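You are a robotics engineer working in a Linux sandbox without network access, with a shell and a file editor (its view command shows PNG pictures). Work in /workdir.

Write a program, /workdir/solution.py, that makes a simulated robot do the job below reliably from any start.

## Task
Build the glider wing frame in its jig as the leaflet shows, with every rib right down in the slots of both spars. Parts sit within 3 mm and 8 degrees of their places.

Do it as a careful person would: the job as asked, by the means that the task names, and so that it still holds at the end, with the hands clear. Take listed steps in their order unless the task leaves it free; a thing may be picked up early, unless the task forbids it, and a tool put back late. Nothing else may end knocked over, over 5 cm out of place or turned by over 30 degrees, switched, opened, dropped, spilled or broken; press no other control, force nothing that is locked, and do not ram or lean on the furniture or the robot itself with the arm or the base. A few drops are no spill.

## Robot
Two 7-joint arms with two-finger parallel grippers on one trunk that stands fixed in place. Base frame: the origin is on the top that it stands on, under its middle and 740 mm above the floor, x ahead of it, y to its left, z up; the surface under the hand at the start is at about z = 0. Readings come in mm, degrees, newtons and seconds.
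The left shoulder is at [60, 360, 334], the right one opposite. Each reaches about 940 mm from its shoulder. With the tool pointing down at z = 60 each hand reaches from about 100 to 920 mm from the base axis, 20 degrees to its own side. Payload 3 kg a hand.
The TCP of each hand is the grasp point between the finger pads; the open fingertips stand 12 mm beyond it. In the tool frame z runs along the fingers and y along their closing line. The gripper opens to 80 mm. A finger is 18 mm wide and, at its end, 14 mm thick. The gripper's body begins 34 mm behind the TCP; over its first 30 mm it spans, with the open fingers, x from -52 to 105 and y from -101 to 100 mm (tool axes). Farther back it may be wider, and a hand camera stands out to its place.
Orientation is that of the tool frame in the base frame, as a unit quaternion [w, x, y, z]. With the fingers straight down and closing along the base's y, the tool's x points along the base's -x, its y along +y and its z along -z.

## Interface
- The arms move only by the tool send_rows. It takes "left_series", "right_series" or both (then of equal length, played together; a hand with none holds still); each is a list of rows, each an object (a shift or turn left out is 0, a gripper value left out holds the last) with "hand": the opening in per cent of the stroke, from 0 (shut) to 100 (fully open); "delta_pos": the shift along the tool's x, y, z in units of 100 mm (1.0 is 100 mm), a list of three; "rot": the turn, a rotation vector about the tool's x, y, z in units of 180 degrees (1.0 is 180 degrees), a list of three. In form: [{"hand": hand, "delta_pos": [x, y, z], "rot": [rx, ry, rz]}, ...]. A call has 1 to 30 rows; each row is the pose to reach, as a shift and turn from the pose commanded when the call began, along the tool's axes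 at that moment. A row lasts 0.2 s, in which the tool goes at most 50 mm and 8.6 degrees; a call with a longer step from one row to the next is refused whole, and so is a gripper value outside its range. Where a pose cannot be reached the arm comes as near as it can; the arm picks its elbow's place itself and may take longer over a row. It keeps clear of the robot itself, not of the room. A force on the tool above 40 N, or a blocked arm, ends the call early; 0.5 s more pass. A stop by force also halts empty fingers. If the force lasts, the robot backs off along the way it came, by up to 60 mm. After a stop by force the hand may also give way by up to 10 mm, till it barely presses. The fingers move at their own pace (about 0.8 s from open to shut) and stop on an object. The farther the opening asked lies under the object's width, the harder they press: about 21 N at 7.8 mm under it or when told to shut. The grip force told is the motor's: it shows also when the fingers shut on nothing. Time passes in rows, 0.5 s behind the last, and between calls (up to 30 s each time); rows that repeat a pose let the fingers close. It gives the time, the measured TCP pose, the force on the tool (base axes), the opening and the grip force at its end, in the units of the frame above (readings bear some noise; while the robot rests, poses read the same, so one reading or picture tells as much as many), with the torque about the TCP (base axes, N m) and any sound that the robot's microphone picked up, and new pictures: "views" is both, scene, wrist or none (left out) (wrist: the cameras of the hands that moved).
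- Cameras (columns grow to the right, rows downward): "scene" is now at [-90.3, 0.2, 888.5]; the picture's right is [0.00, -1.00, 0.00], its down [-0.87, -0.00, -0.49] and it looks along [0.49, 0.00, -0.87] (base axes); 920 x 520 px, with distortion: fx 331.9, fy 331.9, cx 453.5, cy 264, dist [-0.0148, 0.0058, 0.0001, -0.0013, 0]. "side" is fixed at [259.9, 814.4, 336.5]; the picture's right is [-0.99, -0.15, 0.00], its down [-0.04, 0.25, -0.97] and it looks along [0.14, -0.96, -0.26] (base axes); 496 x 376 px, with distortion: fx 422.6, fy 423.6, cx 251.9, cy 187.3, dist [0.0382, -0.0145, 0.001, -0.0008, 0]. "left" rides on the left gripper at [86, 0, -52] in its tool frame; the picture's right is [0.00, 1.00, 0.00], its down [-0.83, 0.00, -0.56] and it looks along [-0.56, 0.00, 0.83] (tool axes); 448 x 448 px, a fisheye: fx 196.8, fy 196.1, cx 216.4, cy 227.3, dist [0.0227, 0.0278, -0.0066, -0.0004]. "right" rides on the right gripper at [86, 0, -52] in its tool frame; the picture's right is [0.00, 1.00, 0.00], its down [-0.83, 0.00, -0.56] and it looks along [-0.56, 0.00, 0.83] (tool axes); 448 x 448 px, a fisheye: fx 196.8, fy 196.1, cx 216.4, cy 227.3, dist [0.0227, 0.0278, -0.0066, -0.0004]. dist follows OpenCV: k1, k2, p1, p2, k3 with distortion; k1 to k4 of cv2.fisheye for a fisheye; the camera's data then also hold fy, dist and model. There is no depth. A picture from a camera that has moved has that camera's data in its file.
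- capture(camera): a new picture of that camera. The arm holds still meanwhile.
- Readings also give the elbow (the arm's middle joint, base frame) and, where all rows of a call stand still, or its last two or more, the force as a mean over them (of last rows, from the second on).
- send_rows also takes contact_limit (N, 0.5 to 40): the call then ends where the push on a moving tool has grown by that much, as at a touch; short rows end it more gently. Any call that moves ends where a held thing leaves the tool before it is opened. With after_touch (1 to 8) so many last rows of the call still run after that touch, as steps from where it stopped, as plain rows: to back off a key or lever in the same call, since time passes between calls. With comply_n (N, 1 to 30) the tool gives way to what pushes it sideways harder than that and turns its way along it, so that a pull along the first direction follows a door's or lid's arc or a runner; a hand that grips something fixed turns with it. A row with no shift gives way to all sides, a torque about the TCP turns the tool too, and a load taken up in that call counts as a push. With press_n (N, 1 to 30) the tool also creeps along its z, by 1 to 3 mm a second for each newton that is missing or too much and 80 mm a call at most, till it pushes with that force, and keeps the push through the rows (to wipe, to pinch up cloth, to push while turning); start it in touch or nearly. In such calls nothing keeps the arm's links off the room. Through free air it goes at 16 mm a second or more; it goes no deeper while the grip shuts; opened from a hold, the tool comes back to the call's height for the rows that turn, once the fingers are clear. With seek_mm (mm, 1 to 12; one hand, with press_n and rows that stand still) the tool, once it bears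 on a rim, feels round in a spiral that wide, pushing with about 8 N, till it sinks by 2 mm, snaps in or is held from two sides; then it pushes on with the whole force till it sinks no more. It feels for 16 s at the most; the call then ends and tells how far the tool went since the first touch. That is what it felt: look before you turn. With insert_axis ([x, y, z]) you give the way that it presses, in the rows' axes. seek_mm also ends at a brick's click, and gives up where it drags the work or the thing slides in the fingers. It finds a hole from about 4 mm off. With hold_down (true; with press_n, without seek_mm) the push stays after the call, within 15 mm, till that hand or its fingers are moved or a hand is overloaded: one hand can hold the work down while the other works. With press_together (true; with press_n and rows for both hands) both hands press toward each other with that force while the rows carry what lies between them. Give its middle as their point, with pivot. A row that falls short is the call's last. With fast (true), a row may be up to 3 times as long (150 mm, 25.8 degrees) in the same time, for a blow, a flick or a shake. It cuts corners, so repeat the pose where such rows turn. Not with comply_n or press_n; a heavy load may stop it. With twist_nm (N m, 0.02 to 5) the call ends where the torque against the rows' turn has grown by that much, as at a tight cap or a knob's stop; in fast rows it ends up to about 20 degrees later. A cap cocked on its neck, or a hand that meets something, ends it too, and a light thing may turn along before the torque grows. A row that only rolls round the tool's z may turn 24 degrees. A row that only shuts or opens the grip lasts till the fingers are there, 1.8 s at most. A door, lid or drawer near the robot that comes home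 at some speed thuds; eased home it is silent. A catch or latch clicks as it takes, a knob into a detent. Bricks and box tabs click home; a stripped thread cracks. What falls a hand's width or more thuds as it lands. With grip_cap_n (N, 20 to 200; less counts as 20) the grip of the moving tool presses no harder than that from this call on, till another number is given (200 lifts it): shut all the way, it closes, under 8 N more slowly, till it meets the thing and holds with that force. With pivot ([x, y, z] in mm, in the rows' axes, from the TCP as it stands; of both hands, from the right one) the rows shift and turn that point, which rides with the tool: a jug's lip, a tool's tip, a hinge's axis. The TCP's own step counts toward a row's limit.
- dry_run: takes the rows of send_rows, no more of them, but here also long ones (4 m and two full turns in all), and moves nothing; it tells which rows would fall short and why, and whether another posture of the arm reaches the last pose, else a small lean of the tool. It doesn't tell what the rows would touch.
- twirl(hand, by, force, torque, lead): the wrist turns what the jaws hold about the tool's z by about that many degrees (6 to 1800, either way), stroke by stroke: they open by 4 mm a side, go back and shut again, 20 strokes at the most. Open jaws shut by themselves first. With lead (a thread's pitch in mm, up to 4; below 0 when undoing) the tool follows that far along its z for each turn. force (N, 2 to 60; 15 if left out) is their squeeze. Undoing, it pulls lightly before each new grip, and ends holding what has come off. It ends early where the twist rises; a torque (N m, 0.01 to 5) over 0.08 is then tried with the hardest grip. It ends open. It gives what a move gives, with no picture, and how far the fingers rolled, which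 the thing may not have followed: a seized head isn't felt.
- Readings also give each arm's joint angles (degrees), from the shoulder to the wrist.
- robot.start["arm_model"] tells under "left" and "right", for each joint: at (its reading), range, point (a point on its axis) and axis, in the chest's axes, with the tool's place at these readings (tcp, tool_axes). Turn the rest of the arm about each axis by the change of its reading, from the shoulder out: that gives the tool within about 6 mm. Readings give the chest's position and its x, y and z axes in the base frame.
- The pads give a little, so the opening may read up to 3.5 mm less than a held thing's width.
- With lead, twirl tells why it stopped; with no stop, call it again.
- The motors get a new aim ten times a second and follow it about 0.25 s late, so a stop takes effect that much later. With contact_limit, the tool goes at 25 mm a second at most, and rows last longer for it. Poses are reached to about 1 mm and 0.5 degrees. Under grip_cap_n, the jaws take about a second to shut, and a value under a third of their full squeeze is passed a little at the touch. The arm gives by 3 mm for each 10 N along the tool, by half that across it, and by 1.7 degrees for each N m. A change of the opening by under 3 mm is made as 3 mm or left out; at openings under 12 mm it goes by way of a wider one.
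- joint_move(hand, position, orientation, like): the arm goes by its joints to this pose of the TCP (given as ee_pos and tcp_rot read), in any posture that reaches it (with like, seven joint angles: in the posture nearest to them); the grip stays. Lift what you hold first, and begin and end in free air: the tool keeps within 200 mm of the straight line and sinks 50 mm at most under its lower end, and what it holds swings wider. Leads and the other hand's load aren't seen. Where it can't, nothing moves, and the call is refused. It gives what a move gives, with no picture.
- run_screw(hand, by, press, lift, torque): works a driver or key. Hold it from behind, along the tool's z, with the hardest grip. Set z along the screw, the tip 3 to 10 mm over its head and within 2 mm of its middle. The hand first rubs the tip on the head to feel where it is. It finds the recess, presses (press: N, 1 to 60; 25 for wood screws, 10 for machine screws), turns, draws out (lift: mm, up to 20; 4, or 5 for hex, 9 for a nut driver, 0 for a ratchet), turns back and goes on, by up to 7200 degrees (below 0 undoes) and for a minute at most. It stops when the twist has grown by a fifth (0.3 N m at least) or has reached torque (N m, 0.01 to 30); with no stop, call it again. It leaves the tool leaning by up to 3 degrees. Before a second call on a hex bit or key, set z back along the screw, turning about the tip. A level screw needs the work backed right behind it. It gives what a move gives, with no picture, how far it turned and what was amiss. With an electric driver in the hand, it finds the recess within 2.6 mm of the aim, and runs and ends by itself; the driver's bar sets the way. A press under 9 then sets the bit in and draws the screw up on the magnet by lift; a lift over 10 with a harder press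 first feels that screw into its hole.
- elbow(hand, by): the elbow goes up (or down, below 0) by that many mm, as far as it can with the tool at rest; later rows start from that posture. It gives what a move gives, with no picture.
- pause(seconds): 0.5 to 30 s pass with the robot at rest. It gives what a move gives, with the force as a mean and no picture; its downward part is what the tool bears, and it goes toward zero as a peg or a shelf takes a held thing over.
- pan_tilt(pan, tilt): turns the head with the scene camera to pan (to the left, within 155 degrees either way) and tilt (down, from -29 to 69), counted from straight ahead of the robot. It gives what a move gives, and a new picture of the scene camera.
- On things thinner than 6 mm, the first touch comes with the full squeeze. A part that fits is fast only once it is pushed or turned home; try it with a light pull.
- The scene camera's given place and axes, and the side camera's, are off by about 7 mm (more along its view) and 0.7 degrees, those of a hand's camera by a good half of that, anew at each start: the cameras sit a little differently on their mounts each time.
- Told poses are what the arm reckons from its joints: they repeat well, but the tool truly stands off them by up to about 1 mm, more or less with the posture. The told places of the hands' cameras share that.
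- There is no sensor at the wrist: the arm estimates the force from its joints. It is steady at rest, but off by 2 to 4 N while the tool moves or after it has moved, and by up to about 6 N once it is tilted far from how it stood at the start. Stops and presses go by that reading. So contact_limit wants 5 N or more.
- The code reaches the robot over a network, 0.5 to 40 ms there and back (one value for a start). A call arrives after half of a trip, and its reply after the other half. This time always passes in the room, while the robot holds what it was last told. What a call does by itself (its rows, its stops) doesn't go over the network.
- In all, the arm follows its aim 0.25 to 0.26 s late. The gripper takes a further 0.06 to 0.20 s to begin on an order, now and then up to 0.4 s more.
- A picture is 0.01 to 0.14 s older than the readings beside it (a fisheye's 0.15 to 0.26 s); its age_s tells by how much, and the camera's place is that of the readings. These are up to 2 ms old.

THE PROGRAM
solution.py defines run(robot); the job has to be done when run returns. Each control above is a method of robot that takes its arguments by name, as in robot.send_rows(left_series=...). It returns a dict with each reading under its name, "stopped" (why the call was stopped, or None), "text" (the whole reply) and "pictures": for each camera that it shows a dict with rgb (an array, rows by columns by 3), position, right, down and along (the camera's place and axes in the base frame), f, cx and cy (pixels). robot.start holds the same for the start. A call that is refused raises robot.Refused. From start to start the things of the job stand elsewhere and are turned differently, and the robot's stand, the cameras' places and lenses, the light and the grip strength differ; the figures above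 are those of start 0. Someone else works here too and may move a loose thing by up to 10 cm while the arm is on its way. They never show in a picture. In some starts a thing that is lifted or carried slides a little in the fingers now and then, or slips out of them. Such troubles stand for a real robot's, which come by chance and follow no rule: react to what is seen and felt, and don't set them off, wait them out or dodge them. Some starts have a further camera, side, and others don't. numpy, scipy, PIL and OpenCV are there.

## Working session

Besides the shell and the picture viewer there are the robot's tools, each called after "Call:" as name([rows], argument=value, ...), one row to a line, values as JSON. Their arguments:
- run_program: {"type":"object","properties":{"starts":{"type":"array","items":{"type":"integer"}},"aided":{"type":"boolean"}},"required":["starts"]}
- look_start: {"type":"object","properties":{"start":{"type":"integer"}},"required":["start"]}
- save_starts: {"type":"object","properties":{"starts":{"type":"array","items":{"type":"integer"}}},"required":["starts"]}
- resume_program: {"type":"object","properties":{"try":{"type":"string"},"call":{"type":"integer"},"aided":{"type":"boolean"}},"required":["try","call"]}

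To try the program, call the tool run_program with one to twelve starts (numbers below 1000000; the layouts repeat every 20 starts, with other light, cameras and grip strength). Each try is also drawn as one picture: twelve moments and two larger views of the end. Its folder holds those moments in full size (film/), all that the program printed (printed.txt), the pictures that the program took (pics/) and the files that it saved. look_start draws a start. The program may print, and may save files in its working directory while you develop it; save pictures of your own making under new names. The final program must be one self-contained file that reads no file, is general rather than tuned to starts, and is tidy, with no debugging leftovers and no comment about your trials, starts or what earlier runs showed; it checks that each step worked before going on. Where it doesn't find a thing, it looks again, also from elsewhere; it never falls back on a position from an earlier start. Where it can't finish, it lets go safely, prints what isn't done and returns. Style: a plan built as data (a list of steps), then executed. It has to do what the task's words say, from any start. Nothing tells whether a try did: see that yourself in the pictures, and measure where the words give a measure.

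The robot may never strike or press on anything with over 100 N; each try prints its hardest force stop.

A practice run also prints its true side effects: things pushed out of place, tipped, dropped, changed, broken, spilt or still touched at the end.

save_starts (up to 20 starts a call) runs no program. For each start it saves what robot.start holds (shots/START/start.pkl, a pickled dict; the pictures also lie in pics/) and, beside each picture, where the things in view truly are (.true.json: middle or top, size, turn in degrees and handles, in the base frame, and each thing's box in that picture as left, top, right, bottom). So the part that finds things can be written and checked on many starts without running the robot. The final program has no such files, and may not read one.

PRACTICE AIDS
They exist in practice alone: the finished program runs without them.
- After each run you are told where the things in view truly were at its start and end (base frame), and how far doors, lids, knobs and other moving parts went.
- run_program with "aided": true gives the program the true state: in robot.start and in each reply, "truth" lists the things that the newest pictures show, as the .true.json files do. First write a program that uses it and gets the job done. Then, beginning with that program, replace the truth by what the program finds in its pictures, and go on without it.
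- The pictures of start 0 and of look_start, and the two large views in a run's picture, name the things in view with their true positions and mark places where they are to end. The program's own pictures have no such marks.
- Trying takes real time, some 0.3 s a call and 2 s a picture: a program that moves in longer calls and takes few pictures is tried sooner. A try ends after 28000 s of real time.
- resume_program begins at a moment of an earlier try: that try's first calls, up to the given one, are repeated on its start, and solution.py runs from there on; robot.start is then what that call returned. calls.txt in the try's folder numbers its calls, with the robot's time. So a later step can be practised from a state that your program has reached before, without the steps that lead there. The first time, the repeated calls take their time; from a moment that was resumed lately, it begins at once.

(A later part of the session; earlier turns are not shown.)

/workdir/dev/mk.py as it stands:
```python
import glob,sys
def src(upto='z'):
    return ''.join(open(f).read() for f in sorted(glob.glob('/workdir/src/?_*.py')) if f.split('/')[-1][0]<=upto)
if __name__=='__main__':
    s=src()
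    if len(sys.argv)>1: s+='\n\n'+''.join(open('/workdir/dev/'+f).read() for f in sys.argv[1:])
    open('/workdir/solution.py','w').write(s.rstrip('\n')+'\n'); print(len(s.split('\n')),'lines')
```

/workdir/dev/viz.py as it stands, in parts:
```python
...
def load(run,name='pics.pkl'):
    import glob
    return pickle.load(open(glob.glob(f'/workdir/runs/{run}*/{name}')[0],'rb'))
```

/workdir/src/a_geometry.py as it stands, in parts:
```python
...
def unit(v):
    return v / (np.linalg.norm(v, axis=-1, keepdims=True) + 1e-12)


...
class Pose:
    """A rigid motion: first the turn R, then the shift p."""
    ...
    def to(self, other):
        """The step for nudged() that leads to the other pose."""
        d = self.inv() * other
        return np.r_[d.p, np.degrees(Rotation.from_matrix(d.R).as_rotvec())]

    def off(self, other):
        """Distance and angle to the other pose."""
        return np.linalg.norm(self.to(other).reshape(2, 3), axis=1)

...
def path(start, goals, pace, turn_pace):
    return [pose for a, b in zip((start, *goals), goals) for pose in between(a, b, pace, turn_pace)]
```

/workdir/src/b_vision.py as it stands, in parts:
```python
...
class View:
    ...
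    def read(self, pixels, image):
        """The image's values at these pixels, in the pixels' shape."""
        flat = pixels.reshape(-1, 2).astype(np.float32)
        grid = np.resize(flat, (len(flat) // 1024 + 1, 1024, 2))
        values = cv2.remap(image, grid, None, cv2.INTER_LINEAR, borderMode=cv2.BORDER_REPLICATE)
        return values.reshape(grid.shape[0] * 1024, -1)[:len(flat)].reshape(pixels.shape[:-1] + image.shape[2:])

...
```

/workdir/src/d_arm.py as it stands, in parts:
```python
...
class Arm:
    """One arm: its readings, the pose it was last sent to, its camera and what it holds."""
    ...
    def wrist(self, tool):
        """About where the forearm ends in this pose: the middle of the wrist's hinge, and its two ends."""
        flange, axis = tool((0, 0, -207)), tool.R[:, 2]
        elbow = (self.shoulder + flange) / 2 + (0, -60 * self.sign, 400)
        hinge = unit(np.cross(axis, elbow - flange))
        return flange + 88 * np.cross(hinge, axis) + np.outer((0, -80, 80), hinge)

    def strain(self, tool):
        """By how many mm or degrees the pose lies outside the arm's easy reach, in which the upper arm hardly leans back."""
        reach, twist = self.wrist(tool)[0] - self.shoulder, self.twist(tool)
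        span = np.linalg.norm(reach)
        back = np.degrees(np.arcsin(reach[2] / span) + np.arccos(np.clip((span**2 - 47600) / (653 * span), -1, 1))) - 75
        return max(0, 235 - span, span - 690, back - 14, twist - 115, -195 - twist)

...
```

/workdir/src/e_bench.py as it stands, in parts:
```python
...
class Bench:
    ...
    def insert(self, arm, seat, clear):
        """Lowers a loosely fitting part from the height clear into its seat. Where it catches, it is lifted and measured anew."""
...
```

```bash
cd /workdir && grep -h "bias" runs/059_start76/log.txt; echo; for d in runs/05[0-4]_* runs/04[6-9]_*; do [ -f $d/log.txt ] && echo $d $(grep -h "bias" $d/log.txt | sed 's/.*bias\(.*\) mount.*/\1/' | tr '\n' ' '); done | head -70; grep -E "press |STEP" runs/059_start76/log.txt | cut -c1-150 | sed -n 1,75p
```

```text
  21.6   bias [ 0.    0.   -0.04] mount [ 87.9  -1.4 -51.4][-34.3  -0.   90.1]
  41.6   bias [0.36 0.16 1.75] mount [ 84.2  -1.3 -45.9][-34.1  -0.1  90.2]

runs/050_start2
runs/051_start22 [ 0. 0. -0.8] [ 0.51 -0.46 0.19]
runs/051_start24 [ 0. 0. -0.78] [ 0.32 -0.61 -0.06]
runs/051_start26 [ 0. 0. -0.28] [ 0.08 -0.67 0.03]
runs/051_start28 [ 0. 0. -0.43] [-0.41 0.86 -0.06]
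runs/051_start29 [ 0. 0. -0.35] [ 0.32 0.41 -0.5 ]
runs/051_start30 [0. 0. 0.1] [-0.21 -0.1 -0.29]
runs/051_start31 [ 0. 0. -1.12] [ 1. -0.51 -0.62]
runs/051_start32 [ 0. 0. -0.14] [-0.65 -0.98 -0.28]
runs/051_start34 [0. 0. 0.03] [ 0.08 0.61 -0.43]
runs/051_start35 [0. 0. 0.11] [ 0.61 1.11 -0.16]
runs/051_start36 [ 0. 0. -0.42] [ 0.3 0.32 -0.14]
runs/051_start8 [ 0. 0. -0.5] [ 0.49 0.2 -0.89]
runs/052_start8
runs/053_start24 [ 0. 0. -0.36] [ 0.32 -0.28 0.05]
runs/053_start25 [0. 0. 0.] [ 0.31 0.32 -0.11]
runs/053_start27 [ 0. 0. -0.71] [ 0.53 -0.26 -0.02]
runs/053_start32 [0. 0. 0.03] [-0.39 -0.38 0.07]
runs/053_start34 [0. 0. 0.07] [ 0.11 0.19 -0.01]
runs/053_start37 [ 0. 0. -0.97] [0.67 0.42 0.18]
runs/053_start39 [ 0. 0. -1.04] [ 0.58 -1.27 -0.37]
runs/053_start40 [ 0. 0. -0.52] [ 0.38 -1.38 0.18]
runs/053_start41 [ 0. 0. -0.34] [-0.44 -0.37 0. ]
runs/053_start43 [ 0. 0. -0.36] [ 0.86 0.21 -0.51]
runs/053_start46 [ 0. 0. -0.11] [ 0.88 0.97 -0.11]
runs/053_start50 [ 0. 0. -0.33] [ 0.18 -0.2 -0.52]
runs/054_start18 [ 0. 0. -1.17] [0.87 0.01 0.44]
runs/054_start24 [ 0. 0. -0.27] [ 0.18 0.16 -0.6 ]
runs/054_start25 [ 0. 0. -0.01] [ 0.45 0.88 -0.37]
runs/054_start27 [ 0. 0. -0.63] [ 0.3 -0.22 -0.35]
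runs/054_start28 [0. 0. 0.07] [-0.41 0.4 0.6 ]
runs/054_start34 [ 0. 0. -0.02] [-0.01 0.68 -0.04]
runs/054_start35 [0. 0. 0.59] [ 0.38 0.75 -0.26]
runs/054_start37 [ 0. 0. -1.1] [-0.09 0.99 0.21]
runs/054_start39 [ 0. 0. -0.43] [ 0.41 -1.54 -0.64]
runs/054_start40 [0. 0. 0.12] [ 0.37 -0.83 -0.36]
runs/054_start50 [0. 0. 0.02] [ 0.14 -0.31 -0.2 ]
runs/048_start13 [ 0. 0. -0.34] [-0.18 0.35 -0.28]
runs/048_start16 [ 0. 0. -0.22] [1.32 0.16 0.26]
runs/048_start2 [ 0. 0. -0.52] [ 0.55 -0.31 -1.06]
runs/048_start5 [0. 0. 0.11] [-1.06 -0.56 -0.29]
runs/048_start7 [0. 0. 0.15] [ 0.22 0.4 -0.14]
runs/048_start9 [0. 0. 0.46] [-0.46 0.27 -0.38]
runs/049_start0 [ 0. 0. -0.12] [-0.13 0.09 -0.8 ]
runs/049_start2 [ 0. 0. -0.11] [ 0.67 -0.37 -1.28]
   0.0 STEP find the jig call 0 cpu 1
   1.1 STEP draw the hands back call 1 cpu 1
   4.8 STEP find the leaflet call 3 cpu 1
   5.9 STEP calibrate the left hand's camera call 4 cpu 3
  26.8 STEP calibrate the right hand's camera call 17 cpu 3
  49.9 STEP calibrate the head's camera call 32 cpu 4
  51.0 STEP measure where the leaflet stands call 33 cpu 4
  52.3 STEP find the parts call 34 cpu 5
  54.7 STEP rear spar into the jig call 35 cpu 8
  86.6     press 316,-55 -> 4.2 | 11.6/0 8.8/1 5.9/3 4.2/6 4.2/13 4.2/2 | xy [0.54 0.31]
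  98.0     press 316,-53 -> 3.8 | 11.4/-0 8.2/0 6.1/2 4.0/4 3.8/11 3.8/14 4.6/-0 | xy [ 0.48 -0.91]
 106.0 STEP main spar into the jig call 71 cpu 12
 142.5     press 254,-55 -> -0.6 | 11.5/0 8.9/1 6.3/1 2.7/1 0.6/1 -0.6/7 -0.6/12 -0.2/0 | xy [ 0.32 -0.04]
 151.7 STEP right orange rib into both spars call 100 cpu 17
 190.1     press 270,-97 -> 0.2 | 11.5/-0 7.7/-0 5.1/0 2.0/1 0.2/4 0.2/8 0.8/1 | xy [ 0.43 -0.02]
 204.9     press 254,-86 -> 3.3 | 19.5/1 16.8/4 14.6/5 11.8/5 9.5/6 9.3/14 9.1/21 3.3/7 3.3/2 | xy [0.5 1.3]
 216.2     press 319,-79 -> 2.8 | 11.6/-0 8.1/-1 5.8/-0 2.8/-1 4.8/-2 | xy [0.02 0.15]
 228.8     press 252,-80 -> 0.2 | 6.0/-0 2.8/0 0.6/3 0.3/9 0.3/17 0.2/21 2.6/0 | xy [ 0.22 -0.2 ]
 240.4     press 319,-79 -> 0.3 | 2.8/-0 0.5/-0 0.4/7 0.3/14 0.3/21 2.4/-1 | xy [-0.58 -0.45]
 242.3 STEP left orange rib into both spars call 170 cpu 21
 281.5     press 270,-13 -> -0.1 | 10.3/-1 8.0/-1 4.9/-1 1.7/-0 -0.1/2 -0.1/11 0.0/-1 | xy [ 0.86 -0.25]
 294.4     press 255,-25 -> 4.5 | 18.5/-1 16.8/2 14.5/6 11.6/6 8.5/6 4.5/4 4.5/-1 | xy [-0.28 -0.44]
 310.2     press 319,-19 -> 2.3 | 11.8/-1 8.8/-1 5.8/1 3.7/2 3.6/5 3.5/8 2.3/8 4.1/-1 | xy [ 0.09 -0.29]
 321.5     press 252,-20 -> 2.1 | 5.8/-1 2.7/1 2.2/9 2.1/17 2.1/20 4.1/-1 | xy [ 0.08 -0.23]
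 331.8     press 319,-19 -> 2.2 | 2.4/0 2.3/8 2.2/15 2.2/20 4.1/-2 | xy [0.29 0.21]
 343.6     press 252,-20 -> 1.8 | 2.2/1 2.0/10 1.9/19 1.8/26 1.8/28 4.1/-0 | xy [-0.22  0.07]
 355.5     press 319,-19 -> 2.1 | 2.4/0 2.1/10 2.1/17 2.1/24 2.1/29 4.4/-0 | xy [0.09 0.41]
 367.2     press 252,-20 -> 1.9 | 2.3/1 2.2/9 2.1/17 2.0/25 1.9/33 4.2/-1 | xy [-0.52 -0.03]
 380.6     press 319,-19 -> 2.1 | 2.3/3 2.2/9 2.1/16 2.1/24 2.1/31 2.1/37 4.1/0 | xy [-0.01  0.41]
 382.4 STEP right white rib into both spars call 278 cpu 26
 419.7     press 271,-157 -> -0.1 | 11.3/-1 7.7/0 5.0/0 2.4/0 -0.1/1 -0.1/7 -0.1/10 0.9/-1 | xy [ 0.18 -0.32]
 434.4     press 255,-145 -> 3.9 | 19.8/-0 17.5/2 16.7/6 15.1/9 12.3/12 9.5/12 7.1/10 3.9/9 4.7/-0 | xy [0.43 0.27]
 448.3     press 319,-139 -> 1.6 | 12.2/1 9.6/1 6.9/1 6.4/7 5.2/11 1.6/9 3.6/-1 | xy [-0.19  0.75]
 460.9     press 252,-140 -> 0.0 | 6.4/-1 3.0/-0 2.3/4 1.7/11 0.1/14 0.0/21 1.7/-1 | xy [ 0.11 -0.3 ]
 474.3     press 319,-139 -> 0.0 | 1.3/1 0.3/5 0.2/12 0.1/18 0.0/20 0.0/22 1.3/1 | xy [ 0.51 -0.55]
 476.1 STEP left white rib into both spars call 351 cpu 31
 516.9     press 269,47 -> 0.1 | 11.7/2 9.1/-0 5.8/1 2.9/-1 0.3/0 0.1/8 0.1/10 0.3/0 | xy [0.41 0.45]
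 531.1     press 255,34 -> 5.7 | 19.1/-1 17.6/3 15.6/6 14.0/9 12.0/10 8.5/10 5.7/11 5.9/1 | xy [ 0.13 -0.02]
 545.2     press 318,41 -> 2.7 | 12.3/1 10.4/4 7.3/7 6.6/11 4.1/11 2.7/12 3.9/-1 | xy [-0.21 -0.18]
 556.5     press 251,40 -> 1.9 | 5.8/1 3.5/2 3.2/8 2.0/14 1.9/20 2.9/-0 | xy [ 0.29 -0.23]
 566.8     press 318,41 -> 2.1 | 2.5/1 2.2/9 2.1/16 2.1/21 3.8/0 | xy [-0.21  0.22]
 578.5     press 251,40 -> 1.8 | 2.2/2 2.1/8 2.0/16 1.9/23 1.8/28 3.3/-0 | xy [-0.11  0.07]
 592.2     press 318,41 -> 1.9 | 2.3/-1 2.1/7 2.0/14 1.9/21 1.9/25 1.9/29 3.0/-1 | xy [0.59 0.22]
 605.4     press 251,40 -> 1.8 | 2.2/1 2.1/9 2.0/16 1.9/24 1.8/32 1.8/33 3.7/-2 | xy [-0.01  0.17]
 619.0     press 318,41 -> 2.1 | 2.4/2 2.3/10 2.2/16 2.1/24 2.1/30 2.1/35 4.3/-0 | xy [-0.01  0.02]
 620.8 STEP right blue rib into both spars call 463 cpu 35
 658.6     press 271,-217 -> 0.0 | 12.0/-0 9.2/-0 5.2/-1 2.8/-0 0.4/-0 0.1/7 0.0/8 1.0/-2 | xy [ 0.42 -0.42]
 672.8     press 256,-206 -> 4.4 | 19.0/0 16.9/4 15.3/7 13.8/10 10.9/10 9.4/13 4.4/10 4.6/2 | xy [-0.6  -0.01]
 688.3     press 320,-199 -> 3.1 | 11.5/-0 9.5/0 6.1/-0 4.3/4 3.9/6 3.3/7 3.1/9 4.7/0 | xy [ 0.5  -0.35]
 702.4     press 253,-200 -> 1.8 | 5.8/-1 3.4/1 2.8/6 2.5/13 2.3/17 2.0/19 1.8/20 3.3/-0 | xy [0.3 0. ]
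 715.8     press 320,-199 -> 0.1 | 3.2/-1 1.3/1 1.1/7 0.9/13 0.3/16 0.1/21 1.2/-1 | xy [ 0.3  -0.45]
 729.0     press 253,-200 -> 0.4 | 1.3/1 0.7/5 0.6/12 0.6/19 0.5/24 0.4/28 2.4/1 | xy [0. 0.]
 743.9     press 320,-199 -> -0.1 | 0.3/0 0.2/6 0.1/12 0.0/18 -0.1/24 -0.1/27 -0.1/30 1.5/-0 | xy [ 0.1  -0.15]
 745.7 STEP left blue rib into both spars call 558 cpu 39
 782.0     press 269,107 -> 0.5 | 11.0/-2 8.5/-1 4.6/-0 2.2/-1 0.7/3 0.6/8 0.5/10 0.7/-1 | xy [0.63 0.45]
 795.1     press 255,95 -> 5.6 | 18.7/2 15.1/1 12.7/1 9.6/1 6.3/2 5.6/2 5.6/2 | xy [0.31 0.75]
 807.0     press 318,101 -> 2.8 | 12.3/1 9.0/0 5.7/0 2.8/-0 4.3/-1 | xy [ 0.2  -0.28]
 821.2     press 251,100 -> 2.1 | 5.8/-0 2.7/-0 2.4/1 2.2/14 2.2/17 2.1/19 2.1/22 4.1/-1 | xy [0.2  0.47]
 833.0     press 318,101 -> 2.2 | 2.8/2 2.4/7 2.3/15 2.2/18 2.2/20 4.2/1 | xy [0.2  0.52]
 847.5     press 251,100 -> 1.9 | 2.4/0 2.1/8 2.0/15 2.0/21 1.9/25 2.0/27 2.0/31 4.6/0 | xy [0.2  0.77]
 861.3     press 318,101 -> 1.9 | 3.0/1 2.2/8 2.1/13 2.1/19 2.0/26 1.9/30 4.2/-0 | xy [-0.    0.12]
 874.6     press 251,100 -> 1.9 | 2.3/0 2.2/8 2.1/16 2.0/20 1.9/28 1.9/32 3.7/-2 | xy [0.1  0.27]
 889.7     press 318,101 -> 1.9 | 2.3/3 2.2/10 2.1/17 2.0/23 2.0/27 1.9/32 1.9/36 3.2/2 | xy [0.2  0.32]
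 891.7 STEP every rib right down call 670 cpu 44
 915.5     press 253,-200 -> 0.4 | 4.5/-0 1.5/-2 0.6/3 0.5/10 0.4/17 0.4/21 2.3/-1 | xy [-0.1  0. ]
 929.5     press 320,-199 -> 0.1 | 4.1/-1 1.3/-1 0.4/4 0.3/10 0.2/18 0.1/20 0.1/22 1.5/-0 | xy [-0.2   0.05]
 942.6     press 252,-140 -> 0.1 | 3.7/-1 0.8/-0 0.5/7 0.2/11 0.1/19 0.1/21 2.3/-1 | xy [0.21 0.1 ]
 955.2     press 319,-139 -> 0.2 | 3.7/0 0.7/-1 0.4/5 0.3/11 0.2/17 0.2/22 1.7/-1 | xy [ 0.01 -0.35]
 966.8     press 252,-80 -> 0.2 | 4.7/0 1.1/-1 0.4/5 0.3/13 0.2/20 2.4/0 | xy [ 0.32 -0.2 ]
 979.2     press 319,-79 -> 0.4 | 5.0/-1 1.4/-1 0.5/4 0.5/13 0.5/19 0.4/22 2.1/-1 | xy [0.42 0.35]
 991.0     press 252,-20 -> 0.3 | 3.8/-0 0.9/-0 0.5/5 0.3/15 0.3/21 2.5/-1 | xy [0.12 0.01]
1003.4     press 319,-19 -> 0.6 | 4.4/-0 1.7/0 0.7/6 0.6/15 0.6/20 0.6/22 2.4/0 | xy [ 0.42 -0.25]
1015.0     press 251,40 -> 0.2 | 3.7/0 1.1/-0 0.4/6 0.3/17 0.2/22 2.3/-1 | xy [ 0.33 -0.29]
1026.2     press 318,41 -> 0.1 | 4.2/-0 1.9/-0 0.3/7 0.2/16 0.1/21 0.7/1 | xy [ 0.53 -0.25]
1036.5     press 251,100 -> 0.3 | 3.8/0 1.4/-1 0.5/7 0.3/21 2.1/-1 | xy [0.34 0.01]
```

```bash
cd /workdir && cat > solution.py <<'E'
def run(robot):
    s = robot.start
    for h in ('left', 'right'):
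        print(h, s[h + '_ee_pos'], s[h + '_tcp_rot'], s[h + '_joint angles'], s[h + '_elbow'], s[h + '_finger_gap'])
    print(s['text'][:600])
E
```

```text
(no output)
```

Call:
resume_program(try="058_start76", call=346)

```text
start 76: the program ran to its end; ended at 627 s after 0 calls; force stops 3, the hardest at 40 N; side effects: wg main is still touched; picture: runs/061_start76/film.png
truly, at the start (base frame, mm): main spar middle [521.0, -55.0, 20.0], turned -90.0 degrees; rear spar middle [485.0, -55.0, 17.0], turned -90.0 degrees; wing rib middle [367.0, 290.0, 22.0], turned -90.0 degrees; wing rib middle [375.0, 245.0, 24.0], turned -90.0 degrees; wing rib middle [371.0, 200.0, 23.0], turned -90.0 degrees; wing rib middle [371.0, -310.0, 23.0], turned -90.0 degrees; wing rib middle [367.0, -355.0, 22.0], turned -90.0 degrees; wing rib middle [375.0, -400.0, 24.0], turned -90.0 degrees; carbon tube middle [449.0, -55.0, 14.0], turned -90.0 degrees; servo saddle middle [446.0, -261.0, 20.0], turned 1.0 degrees; leaflet middle [647.0, -55.0, 133.0], turned -90.0 degrees; balsa carton middle [500.0, 420.0, 30.0], turned 0.0 degrees; film carton middle [500.0, -530.0, 30.0], turned -180.0 degrees
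truly, at the end (base frame, mm): main spar middle [295.0, -77.0, 98.0], turned -89.0 degrees; rear spar middle [317.0, -55.0, 16.0], turned -90.0 degrees; wing rib middle [367.0, 290.0, 22.0], turned -90.0 degrees; wing rib middle [375.0, 245.0, 24.0], turned -90.0 degrees; wing rib middle [371.0, 200.0, 23.0], turned -90.0 degrees; wing rib middle [371.0, -310.0, 23.0], turned -90.0 degrees; wing rib middle [367.0, -355.0, 22.0], turned -90.0 degrees; wing rib middle [375.0, -400.0, 24.0], turned -90.0 degrees; carbon tube middle [449.0, -55.0, 14.0], turned -90.0 degrees; servo saddle middle [446.0, -261.0, 20.0], turned 1.0 degrees; film carton middle [500.0, -530.0, 30.0], turned -180.0 degrees; leaflet middle [647.0, -55.0, 133.0], turned -90.0 degrees; balsa carton middle [500.0, 420.0, 30.0], turned 0.0 degrees
left [288.4, 86.4, 106.4] [0.223, 0.699, 0.678, 0.042] [124.9, 14.0, -63.5, 150.2, 164.9, -0.3, -192.0] [56.0, 226.1, 632.0] 18.9
right [519.7, -394.9, 256.5] [-0.001, 0.001, 1.0, 0.0] [8.5, -9.1, -12.8, 140.8, -2.7, 48.3, -2.2] [92.0, -374.1, 659.0] 27.0
t: 626.5
left_ee_pos: [288.4, 86.4, 106.4]
left_tcp_rot: [0.223, 0.699, 0.678, 0.042]
left_force: [2.1, 0.2, -0.5]
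left_wrist_torque: [-0.11, 0.13, -0.04]
left_finger_gap: 18.9
left_gripper_force: 33.8
left_joint angles: [124.9, 14.0, -63.5, 150.2, 164.9, -0.3, -192.0]
left_elbow: [56.0, 226.1, 632.0]
right_ee_pos: [519.7, -394.9, 256.5]
right_tcp_rot: [-0.001, 0.001, 1.0, 0.0]
right_force: [-0.7, 0.6, 1.3]
right_wrist_torque: [-0.13, -0.17, 0.02]
right_finger_gap: 27.0
right_gripper_force: 0.1
right_joint angles: [8.5, -9.1, -12.8, 140.8, -2.7, 48.3, -2.2]
right_elbow: [92.0, -374.1, 659.0]
l
```

```bash
cd /workdir && cat > dev/t45.py <<'E'
import glob,pickle,re,numpy as np
np.set_printoptions(suppress=True,precision=2,linewidth=200)
rows=[]
for d in sorted(glob.glob('runs/04[6-9]_*')+glob.glob('runs/05[0-9]_*')):
    try: D=pickle.load(open(d+'/dev.pkl','rb'))
    except Exception: continue
    B=[np.array(re.search(r'bias \[(.*?)\]',l).group(1).split(),float) for l in open(d+'/log.txt') if ' bias ' in l]
    if len(B)<2: continue
    for side,b in zip(('left','right'),B):
        hs=[]
        for s,kind,home,r in D['presses']:
            if s==side and kind is None and len(r)>2 and r[:,2,2].max()-r[0,2,2]>15: hs.append(r[:,0,2].min()-home[2])
        if len(hs)>=6: rows.append((d[5:],side,b[2],np.percentile(hs,30)))
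for r in rows: print(r[0],r[1],'bias %.2f h %.2f raw %.2f'%(r[2],r[3],r[3]-r[2]))
for side in ('left','right'):
    a=np.array([r[2:] for r in rows if r[1]==side]); print(side,len(a),'with bias',a[:,1].mean(),a[:,1].std(),'raw',(a[:,1]-a[:,0]).mean(),(a[:,1]-a[:,0]).std(),'half',(a[:,1]-a[:,0]/2).std())
E
python dev/t45.py
python - <<'E'
import glob,re,numpy as np
for d in sorted(glob.glob('/workdir/runs/05[1-9]_*')+glob.glob('/workdir/runs/060*')):
    try: L=open(d+'/trace.txt').read().split('\n')
    except Exception: continue
    out=[]
    for side in ('left','right'):
        J=np.array([eval(re.findall(r'\[.*?\]',l)[3]) for l in L if f' {side} ' in l])
        if len(J): out.append('%s j5 %.0f..%.0f j6 min %.0f j7 %.0f..%.0f j1 max %.0f'%(side,J[:,4].min(),J[:,4].max(),J[:,5].min(),J[:,6].min(),J[:,6].max(),J[:,0].max()))
    print(d[-12:],' | '.join(out))
E
python - <<'E'
import pickle,glob
s=pickle.load(open(sorted(glob.glob('/workdir/shots/*/start.pkl'))[0],'rb'))
print(s['arm_model']['left'])
E
```

```text
048_start5 right bias -0.29 h 0.28 raw 0.57
049_start0 left bias -0.12 h 0.04 raw 0.16
051_start22 left bias -0.80 h -0.10 raw 0.70
051_start22 right bias 0.19 h 0.58 raw 0.39
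051_start24 left bias -0.78 h -0.62 raw 0.16
051_start24 right bias -0.06 h 0.34 raw 0.40
051_start26 left bias -0.28 h 0.32 raw 0.60
051_start26 right bias 0.03 h 0.50 raw 0.47
051_start28 left bias -0.43 h -0.34 raw 0.09
051_start28 right bias -0.06 h 0.16 raw 0.22
051_start29 left bias -0.35 h -0.28 raw 0.07
051_start29 right bias -0.50 h -0.11 raw 0.39
051_start30 left bias 0.10 h 0.30 raw 0.20
051_start30 right bias -0.29 h 0.27 raw 0.56
051_start31 left bias -1.12 h -0.33 raw 0.79
051_start31 right bias -0.62 h -0.46 raw 0.16
051_start32 left bias -0.14 h -0.37 raw -0.23
051_start35 left bias 0.11 h -0.62 raw -0.73
051_start35 right bias -0.16 h -0.15 raw 0.01
051_start36 left bias -0.42 h -0.54 raw -0.12
051_start36 right bias -0.14 h 0.08 raw 0.22
051_start8 left bias -0.50 h 7.54 raw 8.04
053_start25 left bias 0.00 h -0.20 raw -0.20
053_start25 right bias -0.11 h 0.24 raw 0.35
053_start34 left bias 0.07 h -0.04 raw -0.11
053_start34 right bias -0.01 h 0.29 raw 0.30
053_start37 left bias -0.97 h 0.01 raw 0.98
053_start39 left bias -1.04 h -0.35 raw 0.69
053_start39 right bias -0.37 h 0.16 raw 0.53
053_start43 left bias -0.36 h -0.19 raw 0.17
053_start43 right bias -0.51 h -0.28 raw 0.23
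053_start46 left bias -0.11 h 0.06 raw 0.17
053_start46 right bias -0.11 h 0.32 raw 0.43
053_start50 left bias -0.33 h -0.17 raw 0.16
053_start50 right bias -0.52 h -0.19 raw 0.33
059_start76 left bias -0.04 h 0.12 raw 0.16
059_start76 right bias 1.75 h 1.91 raw 0.16
left 20 with bias 0.21220950333432112 1.7014454174528708 raw 0.5877095033343211 1.7536581329501912 half 1.7174786724780202
right 17 with bias 0.23197904274827877 0.5002061792504463 raw 0.33668492510122 0.15066747543585574 half 0.26621009526098666
/051_start22 left j5 -70..45 j6 min 9 j7 -23..81 j1 max 51 | right j5 -38..68 j6 min 8 j7 -101..61 j1 max 48
/051_start24 left j5 -78..48 j6 min 6 j7 -106..100 j1 max 48 | right j5 -33..93 j6 min 4 j7 -189..88 j1 max 100
/051_start26 left j5 -70..51 j6 min 5 j7 -33..73 j1 max 54 | right j5 -38..63 j6 min 3 j7 -135..64 j1 max 60
/051_start28 left j5 -78..44 j6 min 9 j7 -21..82 j1 max 52 | right j5 -36..74 j6 min 9 j7 -162..61 j1 max 56
/051_start29 left j5 -73..50 j6 min 5 j7 -29..76 j1 max 48 | right j5 -32..62 j6 min 5 j7 -91..59 j1 max 68
/051_start30 left j5 -77..52 j6 min 5 j7 -32..75 j1 max 48 | right j5 -30..64 j6 min 1 j7 -162..79 j1 max 67
/051_start31 left j5 -71..47 j6 min 6 j7 -34..76 j1 max 48 | right j5 -31..62 j6 min -0 j7 -132..63 j1 max 62
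/051_start32 left j5 -104..51 j6 min 1 j7 -125..113 j1 max 48 | right j5 -31..63 j6 min 4 j7 -127..102 j1 max 79
/051_start34 left j5 -68..44 j6 min 10 j7 -16..69 j1 max 49 | right j5 -26..67 j6 min 9 j7 -101..40 j1 max 29
/051_start35 left j5 -73..49 j6 min 6 j7 -33..75 j1 max 48 | right j5 -31..99 j6 min 1 j7 -183..64 j1 max 68
/051_start36 left j5 -77..51 j6 min 5 j7 -30..75 j1 max 48 | right j5 -33..61 j6 min 4 j7 -90..64 j1 max 64
s/051_start8 left j5 -76..47 j6 min 8 j7 -22..83 j1 max 52 | right j5 -35..67 j6 min 9 j7 -101..48 j1 max 47
s/052_start8 left j5 -29..12 j6 min 20 j7 -22..76 j1 max 52 | right j5 -7..14 j6 min 20 j7 -10..61 j1 max 41
/053_start24 left j5 -77..47 j6 min 7 j7 -32..74 j1 max 46 | right j5 -31..63 j6 min 3 j7 -93..58 j1 max 62
/053_start25 left j5 -77..47 j6 min 6 j7 -33..79 j1 max 47 | right j5 -50..61 j6 min 1 j7 -154..100 j1 max 66
/053_start27 left j5 -77..49 j6 min 6 j7 -29..76 j1 max 48 | right j5 -30..60 j6 min 4 j7 -90..59 j1 max 61
/053_start32 left j5 -105..51 j6 min 2 j7 -80..73 j1 max 52 | right j5 -98..63 j6 min 4 j7 -92..53 j1 max 65
/053_start34 left j5 -70..44 j6 min 10 j7 -23..81 j1 max 53 | right j5 -37..66 j6 min 2 j7 -105..60 j1 max 49
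/053_start37 left j5 -71..53 j6 min 4 j7 -33..74 j1 max 54 | right j5 -32..62 j6 min 3 j7 -99..66 j1 max 66
/053_start39 left j5 -73..51 j6 min 6 j7 -28..85 j1 max 50 | right j5 -31..64 j6 min -0 j7 -111..58 j1 max 62
/053_start40 left j5 -70..50 j6 min 5 j7 -34..72 j1 max 54 | right j5 -31..64 j6 min 3 j7 -94..59 j1 max 62
/053_start41 left j5 -72..51 j6 min 5 j7 -34..76 j1 max 48 | right j5 -30..63 j6 min 5 j7 -92..59 j1 max 68
/053_start43 left j5 -73..46 j6 min 6 j7 -28..79 j1 max 47 | right j5 -33..61 j6 min -2 j7 -94..56 j1 max 60
/053_start46 left j5 -71..51 j6 min 6 j7 -28..75 j1 max 48 | right j5 -36..64 j6 min 3 j7 -92..59 j1 max 61
/053_start50 left j5 -73..51 j6 min 4 j7 -28..75 j1 max 48 | right j5 -31..125 j6 min -6 j7 -160..65 j1 max 88
/054_start18 left j5 -56..51 j6 min 5 j7 -39..60 j1 max 42 | right j5 -25..62 j6 min 3 j7 -91..62 j1 max 64
/054_start24 left j5 -54..47 j6 min 6 j7 -32..62 j1 max 42 | right j5 -25..114 j6 min 4 j7 -154..45 j1 max 68
/054_start25 left j5 -55..46 j6 min 6 j7 -32..61 j1 max 41 | right j5 -24..62 j6 min 3 j7 -152..44 j1 max 62
/054_start27 left j5 -72..50 j6 min 6 j7 -31..61 j1 max 43 | right j5 -24..61 j6 min 4 j7 -90..53 j1 max 61
/054_start28 left j5 -62..44 j6 min 10 j7 -18..67 j1 max 46 | right j5 -26..67 j6 min 6 j7 -161..40 j1 max 34
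/054_start34 left j5 -51..44 j6 min 10 j7 -16..69 j1 max 49 | right j5 -28..68 j6 min 9 j7 -101..40 j1 max 36
/054_start35 left j5 -58..50 j6 min 5 j7 -34..61 j1 max 41 | right j5 -29..57 j6 min -4 j7 -154..46 j1 max 45
/054_start37 left j5 -56..52 j6 min 5 j7 -34..62 j1 max 44 | right j5 -24..104 j6 min -13 j7 -138..45 j1 max 69
/054_start39 left j5 -50..52 j6 min 5 j7 -23..60 j1 max 45 | right j5 -41..90 j6 min 3 j7 -106..45 j1 max 63
/054_start40 left j5 -54..50 j6 min 5 j7 -36..60 j1 max 41 | right j5 -42..63 j6 min 3 j7 -92..45 j1 max 62
/054_start50 left j5 -67..51 j6 min 5 j7 -29..61 j1 max 42 | right j5 -23..126 j6 min -5 j7 -160..45 j1 max 68
/059_start76 left j5 -77..51 j6 min 5 j7 -30..79 j1 max 48 | right j5 -30..64 j6 min 4 j7 -93..56 j1 max 61
/060_start76 left j5 -59..30 j6 min 0 j7 -90..83 j1 max 53 | right j5 -99..-1 j6 min 3 j7 -33..52 j1 max 58
{'at': [8.74, 12.41, 4.82, 112.23, -1.27, 55.44, 14.12], 'range': [[-164.0, 164.0], [-99.0, 99.0], [-164.0, 164.0], [6.0, 174.0], [-164.0, 164.0], [-33.0, 179.0], [-209.0, 119.0]], 'point': [[60.0, 360.0, 0.0], [60.0, 360.0, 0.0], [127.1, 349.7, 308.6], [205.4, 330.6, 291.0], [557.8, 243.5, 140.8], [557.8, 243.5, 140.8], [643.0, 222.0, 33.8]], 'axis': [[0.0, 0.0, -1.0], [0.152, 0.9884, 0.0], [-0.2125, 0.0327, -0.9766], [0.2326, 0.9724, -0.0181], [-0.7982, 0.2015, 0.5678], [0.2448, 0.9696, 0.0001], [0.0006, -0.0002, 1.0]], 'slides': [False, False, False, False, False, False, False], 'tcp': [643.0, 222.1, -66.2], 'tool_axes': [[-1.0, 0.0008, 0.0006], [0.0008, 1.0, 0.0002], [-0.0006, 0.0002, -1.0]]}
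```

```bash
cd /workdir && cat > solution.py <<'E'
import numpy as np
from scipy.spatial.transform import Rotation
def run(robot):
    s = robot.start
    def show(t, r): print(t, r['t'], r['left_ee_pos'], r['left_tcp_rot'], r['left_joint angles'], r['left_elbow'], r['left_finger_gap'], r['stopped']); return r
    show('start', s)
    def jm(like, dz=0):
        nonlocal s
        try: s = show('jm %s' % like, robot.joint_move(hand='left', position=(np.array(s['left_ee_pos']) + (0, 0, dz)).tolist(), orientation=s['left_tcp_rot'], like=like)); print(s['text'][:200].replace('\n', ' | ')); return True
        except robot.Refused as e: print('refused', like, e)
    j = s['left_joint angles']
    w, *xyz = s['left_tcp_rot']; R = Rotation.from_quat([*xyz, w]).as_matrix(); print(R.round(2))
    if not jm([41, 14, 20, 150, j[4], j[5], j[6]]):
        if not jm([41, 14, 20, 150, j[4] - 180, 20, j[6] + 180]):
            s = show('up', robot.send_rows(left_series=[{'delta_pos': (R.T @ (0, 0, 0.25 * i)).tolist()} for i in range(1, 5)]))
            j = s['left_joint angles']
            jm([41, 14, 20, 150, j[4] - 180, 20, j[6] + 180])
E
```

```text
(no output)
```

Call:
resume_program(try="058_start76", call=346)

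```text
start 76: the program ran to its end; ended at 628 s after 4 calls; force stops 0; side effects: wg main is still touched; picture: runs/062_start76/film.png
truly, at the start (base frame, mm): main spar middle [521.0, -55.0, 20.0], turned -90.0 degrees; rear spar middle [485.0, -55.0, 17.0], turned -90.0 degrees; wing rib middle [367.0, 290.0, 22.0], turned -90.0 degrees; wing rib middle [375.0, 245.0, 24.0], turned -90.0 degrees; wing rib middle [371.0, 200.0, 23.0], turned -90.0 degrees; wing rib middle [371.0, -310.0, 23.0], turned -90.0 degrees; wing rib middle [367.0, -355.0, 22.0], turned -90.0 degrees; wing rib middle [375.0, -400.0, 24.0], turned -90.0 degrees; carbon tube middle [449.0, -55.0, 14.0], turned -90.0 degrees; servo saddle middle [446.0, -261.0, 20.0], turned 1.0 degrees; leaflet middle [647.0, -55.0, 133.0], turned -90.0 degrees; balsa carton middle [500.0, 420.0, 30.0], turned 0.0 degrees; film carton middle [500.0, -530.0, 30.0], turned -180.0 degrees
truly, at the end (base frame, mm): main spar middle [295.0, -76.0, 150.0], turned -89.0 degrees; rear spar middle [317.0, -55.0, 16.0], turned -90.0 degrees; wing rib middle [367.0, 290.0, 22.0], turned -90.0 degrees; wing rib middle [375.0, 245.0, 24.0], turned -90.0 degrees; wing rib middle [371.0, 200.0, 23.0], turned -90.0 degrees; wing rib middle [371.0, -310.0, 23.0], turned -90.0 degrees; wing rib middle [367.0, -355.0, 22.0], turned -90.0 degrees; wing rib middle [375.0, -400.0, 24.0], turned -90.0 degrees; carbon tube middle [449.0, -55.0, 14.0], turned -90.0 degrees; servo saddle middle [446.0, -261.0, 20.0], turned 1.0 degrees; film carton middle [500.0, -530.0, 30.0], turned -180.0 degrees; leaflet middle [647.0, -55.0, 133.0], turned -90.0 degrees; balsa carton middle [500.0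, 420.0, 30.0], turned 0.0 degrees
start 626.5 [288.4, 86.4, 106.4] [0.223, 0.699, 0.678, 0.042] [124.9, 14.0, -63.5, 150.2, 164.9, -0.3, -192.0] [56.0, 226.1, 632.0] 18.9 None
[[ 0.08  0.93  0.36]
 [ 0.97  0.02 -0.25]
 [-0.24  0.37 -0.9 ]]
refused [41, 14, 20, 150, 164.9, -0.3, -192.0] it found no way there; nothing moved
refused [41, 14, 20, 150, -15.099999999999994, 20, -12.0] it found no way there; nothing moved
up 627.7 [288.7, 86.7, 158.8] [0.225, 0.7, 0.676, 0.044] [164.8, 9.5, -104.2, 150.0, 163.1, -9.0, -193.5] [49.9, 273.9, 649.1] 18.9 None
refused [41, 14, 20, 150, -16.900000000000006, 20, -13.5] it found no way there; nothing moved
```

```bash
cd /workdir && cat > solution.py <<'E'
import numpy as np
from scipy.spatial.transform import Rotation
def run(robot):
    s = robot.start
    def show(t, r): print(t, r['t'], r['left_ee_pos'], r['left_tcp_rot'], r['left_joint angles'], r['left_elbow'], r['left_finger_gap'], r['stopped']); return r
    show('start', s)
    p = np.array(s['left_ee_pos']); out = (p - (60, 360, 0)) * (1, 1, 0); out /= np.linalg.norm(out)
    j = s['left_joint angles']
    for d, dz in ((40, 40), (80, 80), (120, 120), (160, 160)):
        try:
            show('jm %s' % d, robot.joint_move(hand='left', position=(p + d * out + (0, 0, dz)).tolist(), orientation=s['left_tcp_rot'], like=[41, 14, 20, 150, 0, 20, j[4] + j[6]]))
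            return
        except robot.Refused as e: print('refused', d, e)
    for pos in ((430, 95, 259), (520, 285, 259)):
        try:
            show('jm rest', robot.joint_move(hand='left', position=list(pos), orientation=[0, 0, 1, 0], like=[10, 0, 20, 140, 0, 45, 30]))
            return
        except robot.Refused as e: print('refused', pos, e)
E
cat > dev/t46.py <<'E'
import sys,glob,re; sys.path.insert(0,'/workdir/dev')
import mk; exec(mk.src('d'))
np.set_printoptions(suppress=True,precision=1,linewidth=200)
def arm(side):
    a=Arm.__new__(Arm); a.side=side; a.sign=1 if side=='left' else -1; a.shoulder=np.array([60,360*a.sign,334]); return a
A={s:arm(s) for s in ('left','right')}
def turned(a,tool):
    flange=tool((0,0,-207)); off=unit(a.wrist(tool)[0]-flange); to=a.shoulder-flange; ax=tool.R[:,2]; to=unit(to-(to@ax)*ax)
    return np.degrees(np.arccos(np.clip(off@to,-1,1)))
rows=[]
for d in sorted(glob.glob('/workdir/runs/0[456]*_*/trace.txt')):
    for l in open(d):
        m=re.findall(r'\[.*?\]',l)
        if len(m)<5: continue
        side=l.split()[1]; p,q,e,j=[eval(x) for x in m[:4]]
        tool=Pose(p,Rotation.from_quat(q[1:]+q[:1]).as_matrix())
        if abs(j[4])>45 or j[5]<8: rows.append((d.split('/')[-2],l.split()[0],side,p,tool.R[:,2].round(2),j,turned(A[side],tool),A[side].strain(tool)))
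if __name__=='__main__':
    T=np.array([(r[6],abs(r[5][4]),r[5][5],r[7],r[5][0]) for r in rows]); print(len(T))
    for lo in range(0,180,15):
        s=T[(T[:,0]>=lo)&(T[:,0]<lo+15)]
        if len(s): print(lo,len(s),'|j5|',np.percentile(s[:,1],(0,50,95,100)),'j6',np.percentile(s[:,2],(0,50,100)),'swing',np.percentile(s[:,4],(50,95,100)),'unstrained',(s[:,3]<1.5).sum())
    seen=set()
    for r in rows:
        if r[6]>85 and (r[0],int(r[1])//30) not in seen: seen.add((r[0],int(r[1])//30)); print(*r[:6],'%.0f %.0f'%r[6:])
    t=Pose([288.4, 86.4, 106.4],Rotation.from_quat([0.699, 0.678, 0.042,0.223]).as_matrix()); print('stuck',turned(A['left'],t),A['left'].strain(t))
E
python dev/t46.py
```

```text
3694
0 1639 |j5| [ 0.1 50.  57.5 81.5] j6 [-6.6 27.4 67.3] swing [14.9 23.5 68.6] unstrained 1639
15 1044 |j5| [  0.3  33.8  69.7 105. ] j6 [-14.8   7.4  71. ] swing [25.6 38.2 52.4] unstrained 1042
30 300 |j5| [ 6.6 69.2 76.6 79.7] j6 [-1.6 27.5 49. ] swing [23.6 44.4 52.3] unstrained 300
45 418 |j5| [ 0.5 50.9 83.  93. ] j6 [-13.1  23.8  37.5] swing [23.6 32.9 53.7] unstrained 418
60 189 |j5| [ 13.7  61.9 101.3 104.2] j6 [-1.   6.6 28.8] swing [26.2 64.5 69.4] unstrained 189
75 103 |j5| [  0.7  98.4 125.2 125.6] j6 [-8.  16.7 36.9] swing [ 25.3  55.6 161.8] unstrained 103
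105 1 |j5| [102.2 102.2 102.2 102.2] j6 [13. 13. 13.] swing [12.6 12.6 12.6] unstrained 1
050_start2 47 right [391.4, -150.6, 203.6] [ 0.5 -0.1 -0.8] [3.9, -21.3, 31.2, 165.1, -54.6, 17.5, 23.7] 87 0
051_start32 696 left [374.0, 102.9, 119.0] [ 0.5 -0.1 -0.9] [12.6, 2.9, 20.8, 154.1, -102.2, 13.0, 11.5] 108 0
054_start50 84 right [594.5, -353.8, 21.2] [ 0.4 -0.  -0.9] [21.5, 36.9, -11.7, 119.9, 125.6, 1.4, -111.9] 86 0
060_start76 87 right [372.6, -112.0, 198.8] [ 0.6 -0.1 -0.8] [56.2, -15.7, -14.3, 161.0, -76.3, 32.7, 39.0] 86 0
stuck 157.90494292744796 0
```

Call:
resume_program(try="058_start76", call=346)

```text
start 76: the program ran to its end; ended at 627 s after 6 calls; force stops 0; side effects: wg main is still touched; picture: runs/063_start76/film.png
truly, at the start (base frame, mm): main spar middle [521.0, -55.0, 20.0], turned -90.0 degrees; rear spar middle [485.0, -55.0, 17.0], turned -90.0 degrees; wing rib middle [367.0, 290.0, 22.0], turned -90.0 degrees; wing rib middle [375.0, 245.0, 24.0], turned -90.0 degrees; wing rib middle [371.0, 200.0, 23.0], turned -90.0 degrees; wing rib middle [371.0, -310.0, 23.0], turned -90.0 degrees; wing rib middle [367.0, -355.0, 22.0], turned -90.0 degrees; wing rib middle [375.0, -400.0, 24.0], turned -90.0 degrees; carbon tube middle [449.0, -55.0, 14.0], turned -90.0 degrees; servo saddle middle [446.0, -261.0, 20.0], turned 1.0 degrees; leaflet middle [647.0, -55.0, 133.0], turned -90.0 degrees; balsa carton middle [500.0, 420.0, 30.0], turned 0.0 degrees; film carton middle [500.0, -530.0, 30.0], turned -180.0 degrees
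truly, at the end (base frame, mm): main spar middle [295.0, -76.0, 98.0], turned -89.0 degrees; rear spar middle [317.0, -55.0, 16.0], turned -90.0 degrees; wing rib middle [367.0, 290.0, 22.0], turned -90.0 degrees; wing rib middle [375.0, 245.0, 24.0], turned -90.0 degrees; wing rib middle [371.0, 200.0, 23.0], turned -90.0 degrees; wing rib middle [371.0, -310.0, 23.0], turned -90.0 degrees; wing rib middle [367.0, -355.0, 22.0], turned -90.0 degrees; wing rib middle [375.0, -400.0, 24.0], turned -90.0 degrees; carbon tube middle [449.0, -55.0, 14.0], turned -90.0 degrees; servo saddle middle [446.0, -261.0, 20.0], turned 1.0 degrees; film carton middle [500.0, -530.0, 30.0], turned -180.0 degrees; leaflet middle [647.0, -55.0, 133.0], turned -90.0 degrees; balsa carton middle [500.0, 420.0, 30.0], turned 0.0 degrees
start 626.5 [288.4, 86.4, 106.4] [0.223, 0.699, 0.678, 0.042] [124.9, 14.0, -63.5, 150.2, 164.9, -0.3, -192.0] [56.0, 226.1, 632.0] 18.9 None
refused 40 it found no way there; nothing moved
refused 80 it found no way there; nothing moved
refused 120 it found no way there; nothing moved
refused 160 it found no way there; nothing moved
refused (430, 95, 259) it found no way there; nothing moved
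refused (520, 285, 259) it found no way there; nothing moved
```

```bash
cd /workdir && cat > solution.py <<'E'
import numpy as np
from scipy.spatial.transform import Rotation
def run(robot):
    s = robot.start
    def show(t, r):
        w, *xyz = r['left_tcp_rot']; R = Rotation.from_quat([*xyz, w]).as_matrix()
        print(t, r['t'], r['left_ee_pos'], r['left_tcp_rot'], R[:, 2].round(2), r['left_joint angles'], r['left_elbow'], r['left_finger_gap'], r['stopped']); return r
    show('start', s)
    p = np.array(s['left_ee_pos']); out = (p - (60, 360, 0)) * (1, 1, 0); out /= np.linalg.norm(out)
    j = s['left_joint angles']
    for d, dz in ((0, 0), (40, 40), (80, 80), (120, 120), (160, 160)):
        try:
            show('jm %s' % d, robot.joint_move(hand='left', position=(p + d * out + (0, 0, dz)).tolist(), orientation=s['left_tcp_rot'], like=[j[0] + j[2] - 20, j[1], 20, j[3], 0, j[5], j[4] + j[6]]))
            return
        except robot.Refused as e: print('refused', d, e)
E
```

```text
(no output)
```

Call:
resume_program(try="058_start76", call=344)

```text
start 76: the program ran to its end; ended at 625 s after 2 calls; force stops 3, the hardest at 40 N; side effects: wg main is still touched; picture: runs/064_start76/film.png
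truly, at the start (base frame, mm): main spar middle [521.0, -55.0, 20.0], turned -90.0 degrees; rear spar middle [485.0, -55.0, 17.0], turned -90.0 degrees; wing rib middle [367.0, 290.0, 22.0], turned -90.0 degrees; wing rib middle [375.0, 245.0, 24.0], turned -90.0 degrees; wing rib middle [371.0, 200.0, 23.0], turned -90.0 degrees; wing rib middle [371.0, -310.0, 23.0], turned -90.0 degrees; wing rib middle [367.0, -355.0, 22.0], turned -90.0 degrees; wing rib middle [375.0, -400.0, 24.0], turned -90.0 degrees; carbon tube middle [449.0, -55.0, 14.0], turned -90.0 degrees; servo saddle middle [446.0, -261.0, 20.0], turned 1.0 degrees; leaflet middle [647.0, -55.0, 133.0], turned -90.0 degrees; balsa carton middle [500.0, 420.0, 30.0], turned 0.0 degrees; film carton middle [500.0, -530.0, 30.0], turned -180.0 degrees
truly, at the end (base frame, mm): main spar middle [232.0, -59.0, 98.0], turned -88.0 degrees; rear spar middle [317.0, -55.0, 16.0], turned -90.0 degrees; wing rib middle [367.0, 290.0, 22.0], turned -90.0 degrees; wing rib middle [375.0, 245.0, 24.0], turned -90.0 degrees; wing rib middle [371.0, 200.0, 23.0], turned -90.0 degrees; wing rib middle [371.0, -310.0, 23.0], turned -90.0 degrees; wing rib middle [367.0, -355.0, 22.0], turned -90.0 degrees; wing rib middle [375.0, -400.0, 24.0], turned -90.0 degrees; carbon tube middle [449.0, -55.0, 14.0], turned -90.0 degrees; servo saddle middle [446.0, -261.0, 20.0], turned 1.0 degrees; film carton middle [500.0, -530.0, 30.0], turned -180.0 degrees; leaflet middle [647.0, -55.0, 133.0], turned -90.0 degrees; balsa carton middle [500.0, 420.0, 30.0], turned 0.0 degrees
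start 623.5 [204.6, 138.1, 67.3] [0.086, 0.687, 0.714, -0.1] [-0.01 -0.26 -0.97] [50.6, 2.3, 18.1, 167.0, 117.3, 6.3, -136.0] [98.0, 273.1, 647.0] 18.9 None
refused 0 it found no way there; nothing moved
jm 40 625.3 [226.2, 104.5, 107.2] [0.088, 0.688, 0.714, -0.098] [-0.01 -0.26 -0.97] [70.3, -7.2, -1.4, 171.7, 74.8, 5.9, -93.0] [75.9, 320.9, 658.1] 18.9 None
```

Call:
resume_program(try="058_start76", call=345)

```text
start 76: the program ran to its end; ended at 627 s after 2 calls; force stops 0; side effects: wg main is still touched; picture: runs/065_start76/film.png
truly, at the start (base frame, mm): main spar middle [521.0, -55.0, 20.0], turned -90.0 degrees; rear spar middle [485.0, -55.0, 17.0], turned -90.0 degrees; wing rib middle [367.0, 290.0, 22.0], turned -90.0 degrees; wing rib middle [375.0, 245.0, 24.0], turned -90.0 degrees; wing rib middle [371.0, 200.0, 23.0], turned -90.0 degrees; wing rib middle [371.0, -310.0, 23.0], turned -90.0 degrees; wing rib middle [367.0, -355.0, 22.0], turned -90.0 degrees; wing rib middle [375.0, -400.0, 24.0], turned -90.0 degrees; carbon tube middle [449.0, -55.0, 14.0], turned -90.0 degrees; servo saddle middle [446.0, -261.0, 20.0], turned 1.0 degrees; leaflet middle [647.0, -55.0, 133.0], turned -90.0 degrees; balsa carton middle [500.0, 420.0, 30.0], turned 0.0 degrees; film carton middle [500.0, -530.0, 30.0], turned -180.0 degrees
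truly, at the end (base frame, mm): main spar middle [232.0, -59.0, 97.0], turned -88.0 degrees; rear spar middle [317.0, -55.0, 16.0], turned -90.0 degrees; wing rib middle [367.0, 290.0, 22.0], turned -90.0 degrees; wing rib middle [375.0, 245.0, 24.0], turned -90.0 degrees; wing rib middle [371.0, 200.0, 23.0], turned -90.0 degrees; wing rib middle [371.0, -310.0, 23.0], turned -90.0 degrees; wing rib middle [367.0, -355.0, 22.0], turned -90.0 degrees; wing rib middle [375.0, -400.0, 24.0], turned -90.0 degrees; carbon tube middle [449.0, -55.0, 14.0], turned -90.0 degrees; servo saddle middle [446.0, -261.0, 20.0], turned 1.0 degrees; film carton middle [500.0, -530.0, 30.0], turned -180.0 degrees; leaflet middle [647.0, -55.0, 133.0], turned -90.0 degrees; balsa carton middle [500.0, 420.0, 30.0], turned 0.0 degrees
start 624.8 [204.5, 138.2, 67.0] [0.086, 0.687, 0.714, -0.1] [-0.01 -0.26 -0.97] [50.6, 2.4, 18.1, 166.9, 117.5, 6.3, -136.2] [98.0, 273.1, 647.0] 18.9 None
refused 0 it found no way there; nothing moved
jm 40 626.5 [225.9, 104.4, 106.7] [0.088, 0.688, 0.714, -0.099] [-0.01 -0.26 -0.96] [67.4, -7.1, 1.6, 171.6, 75.7, 6.3, -93.7] [73.9, 318.9, 658.1] 18.9 None
```

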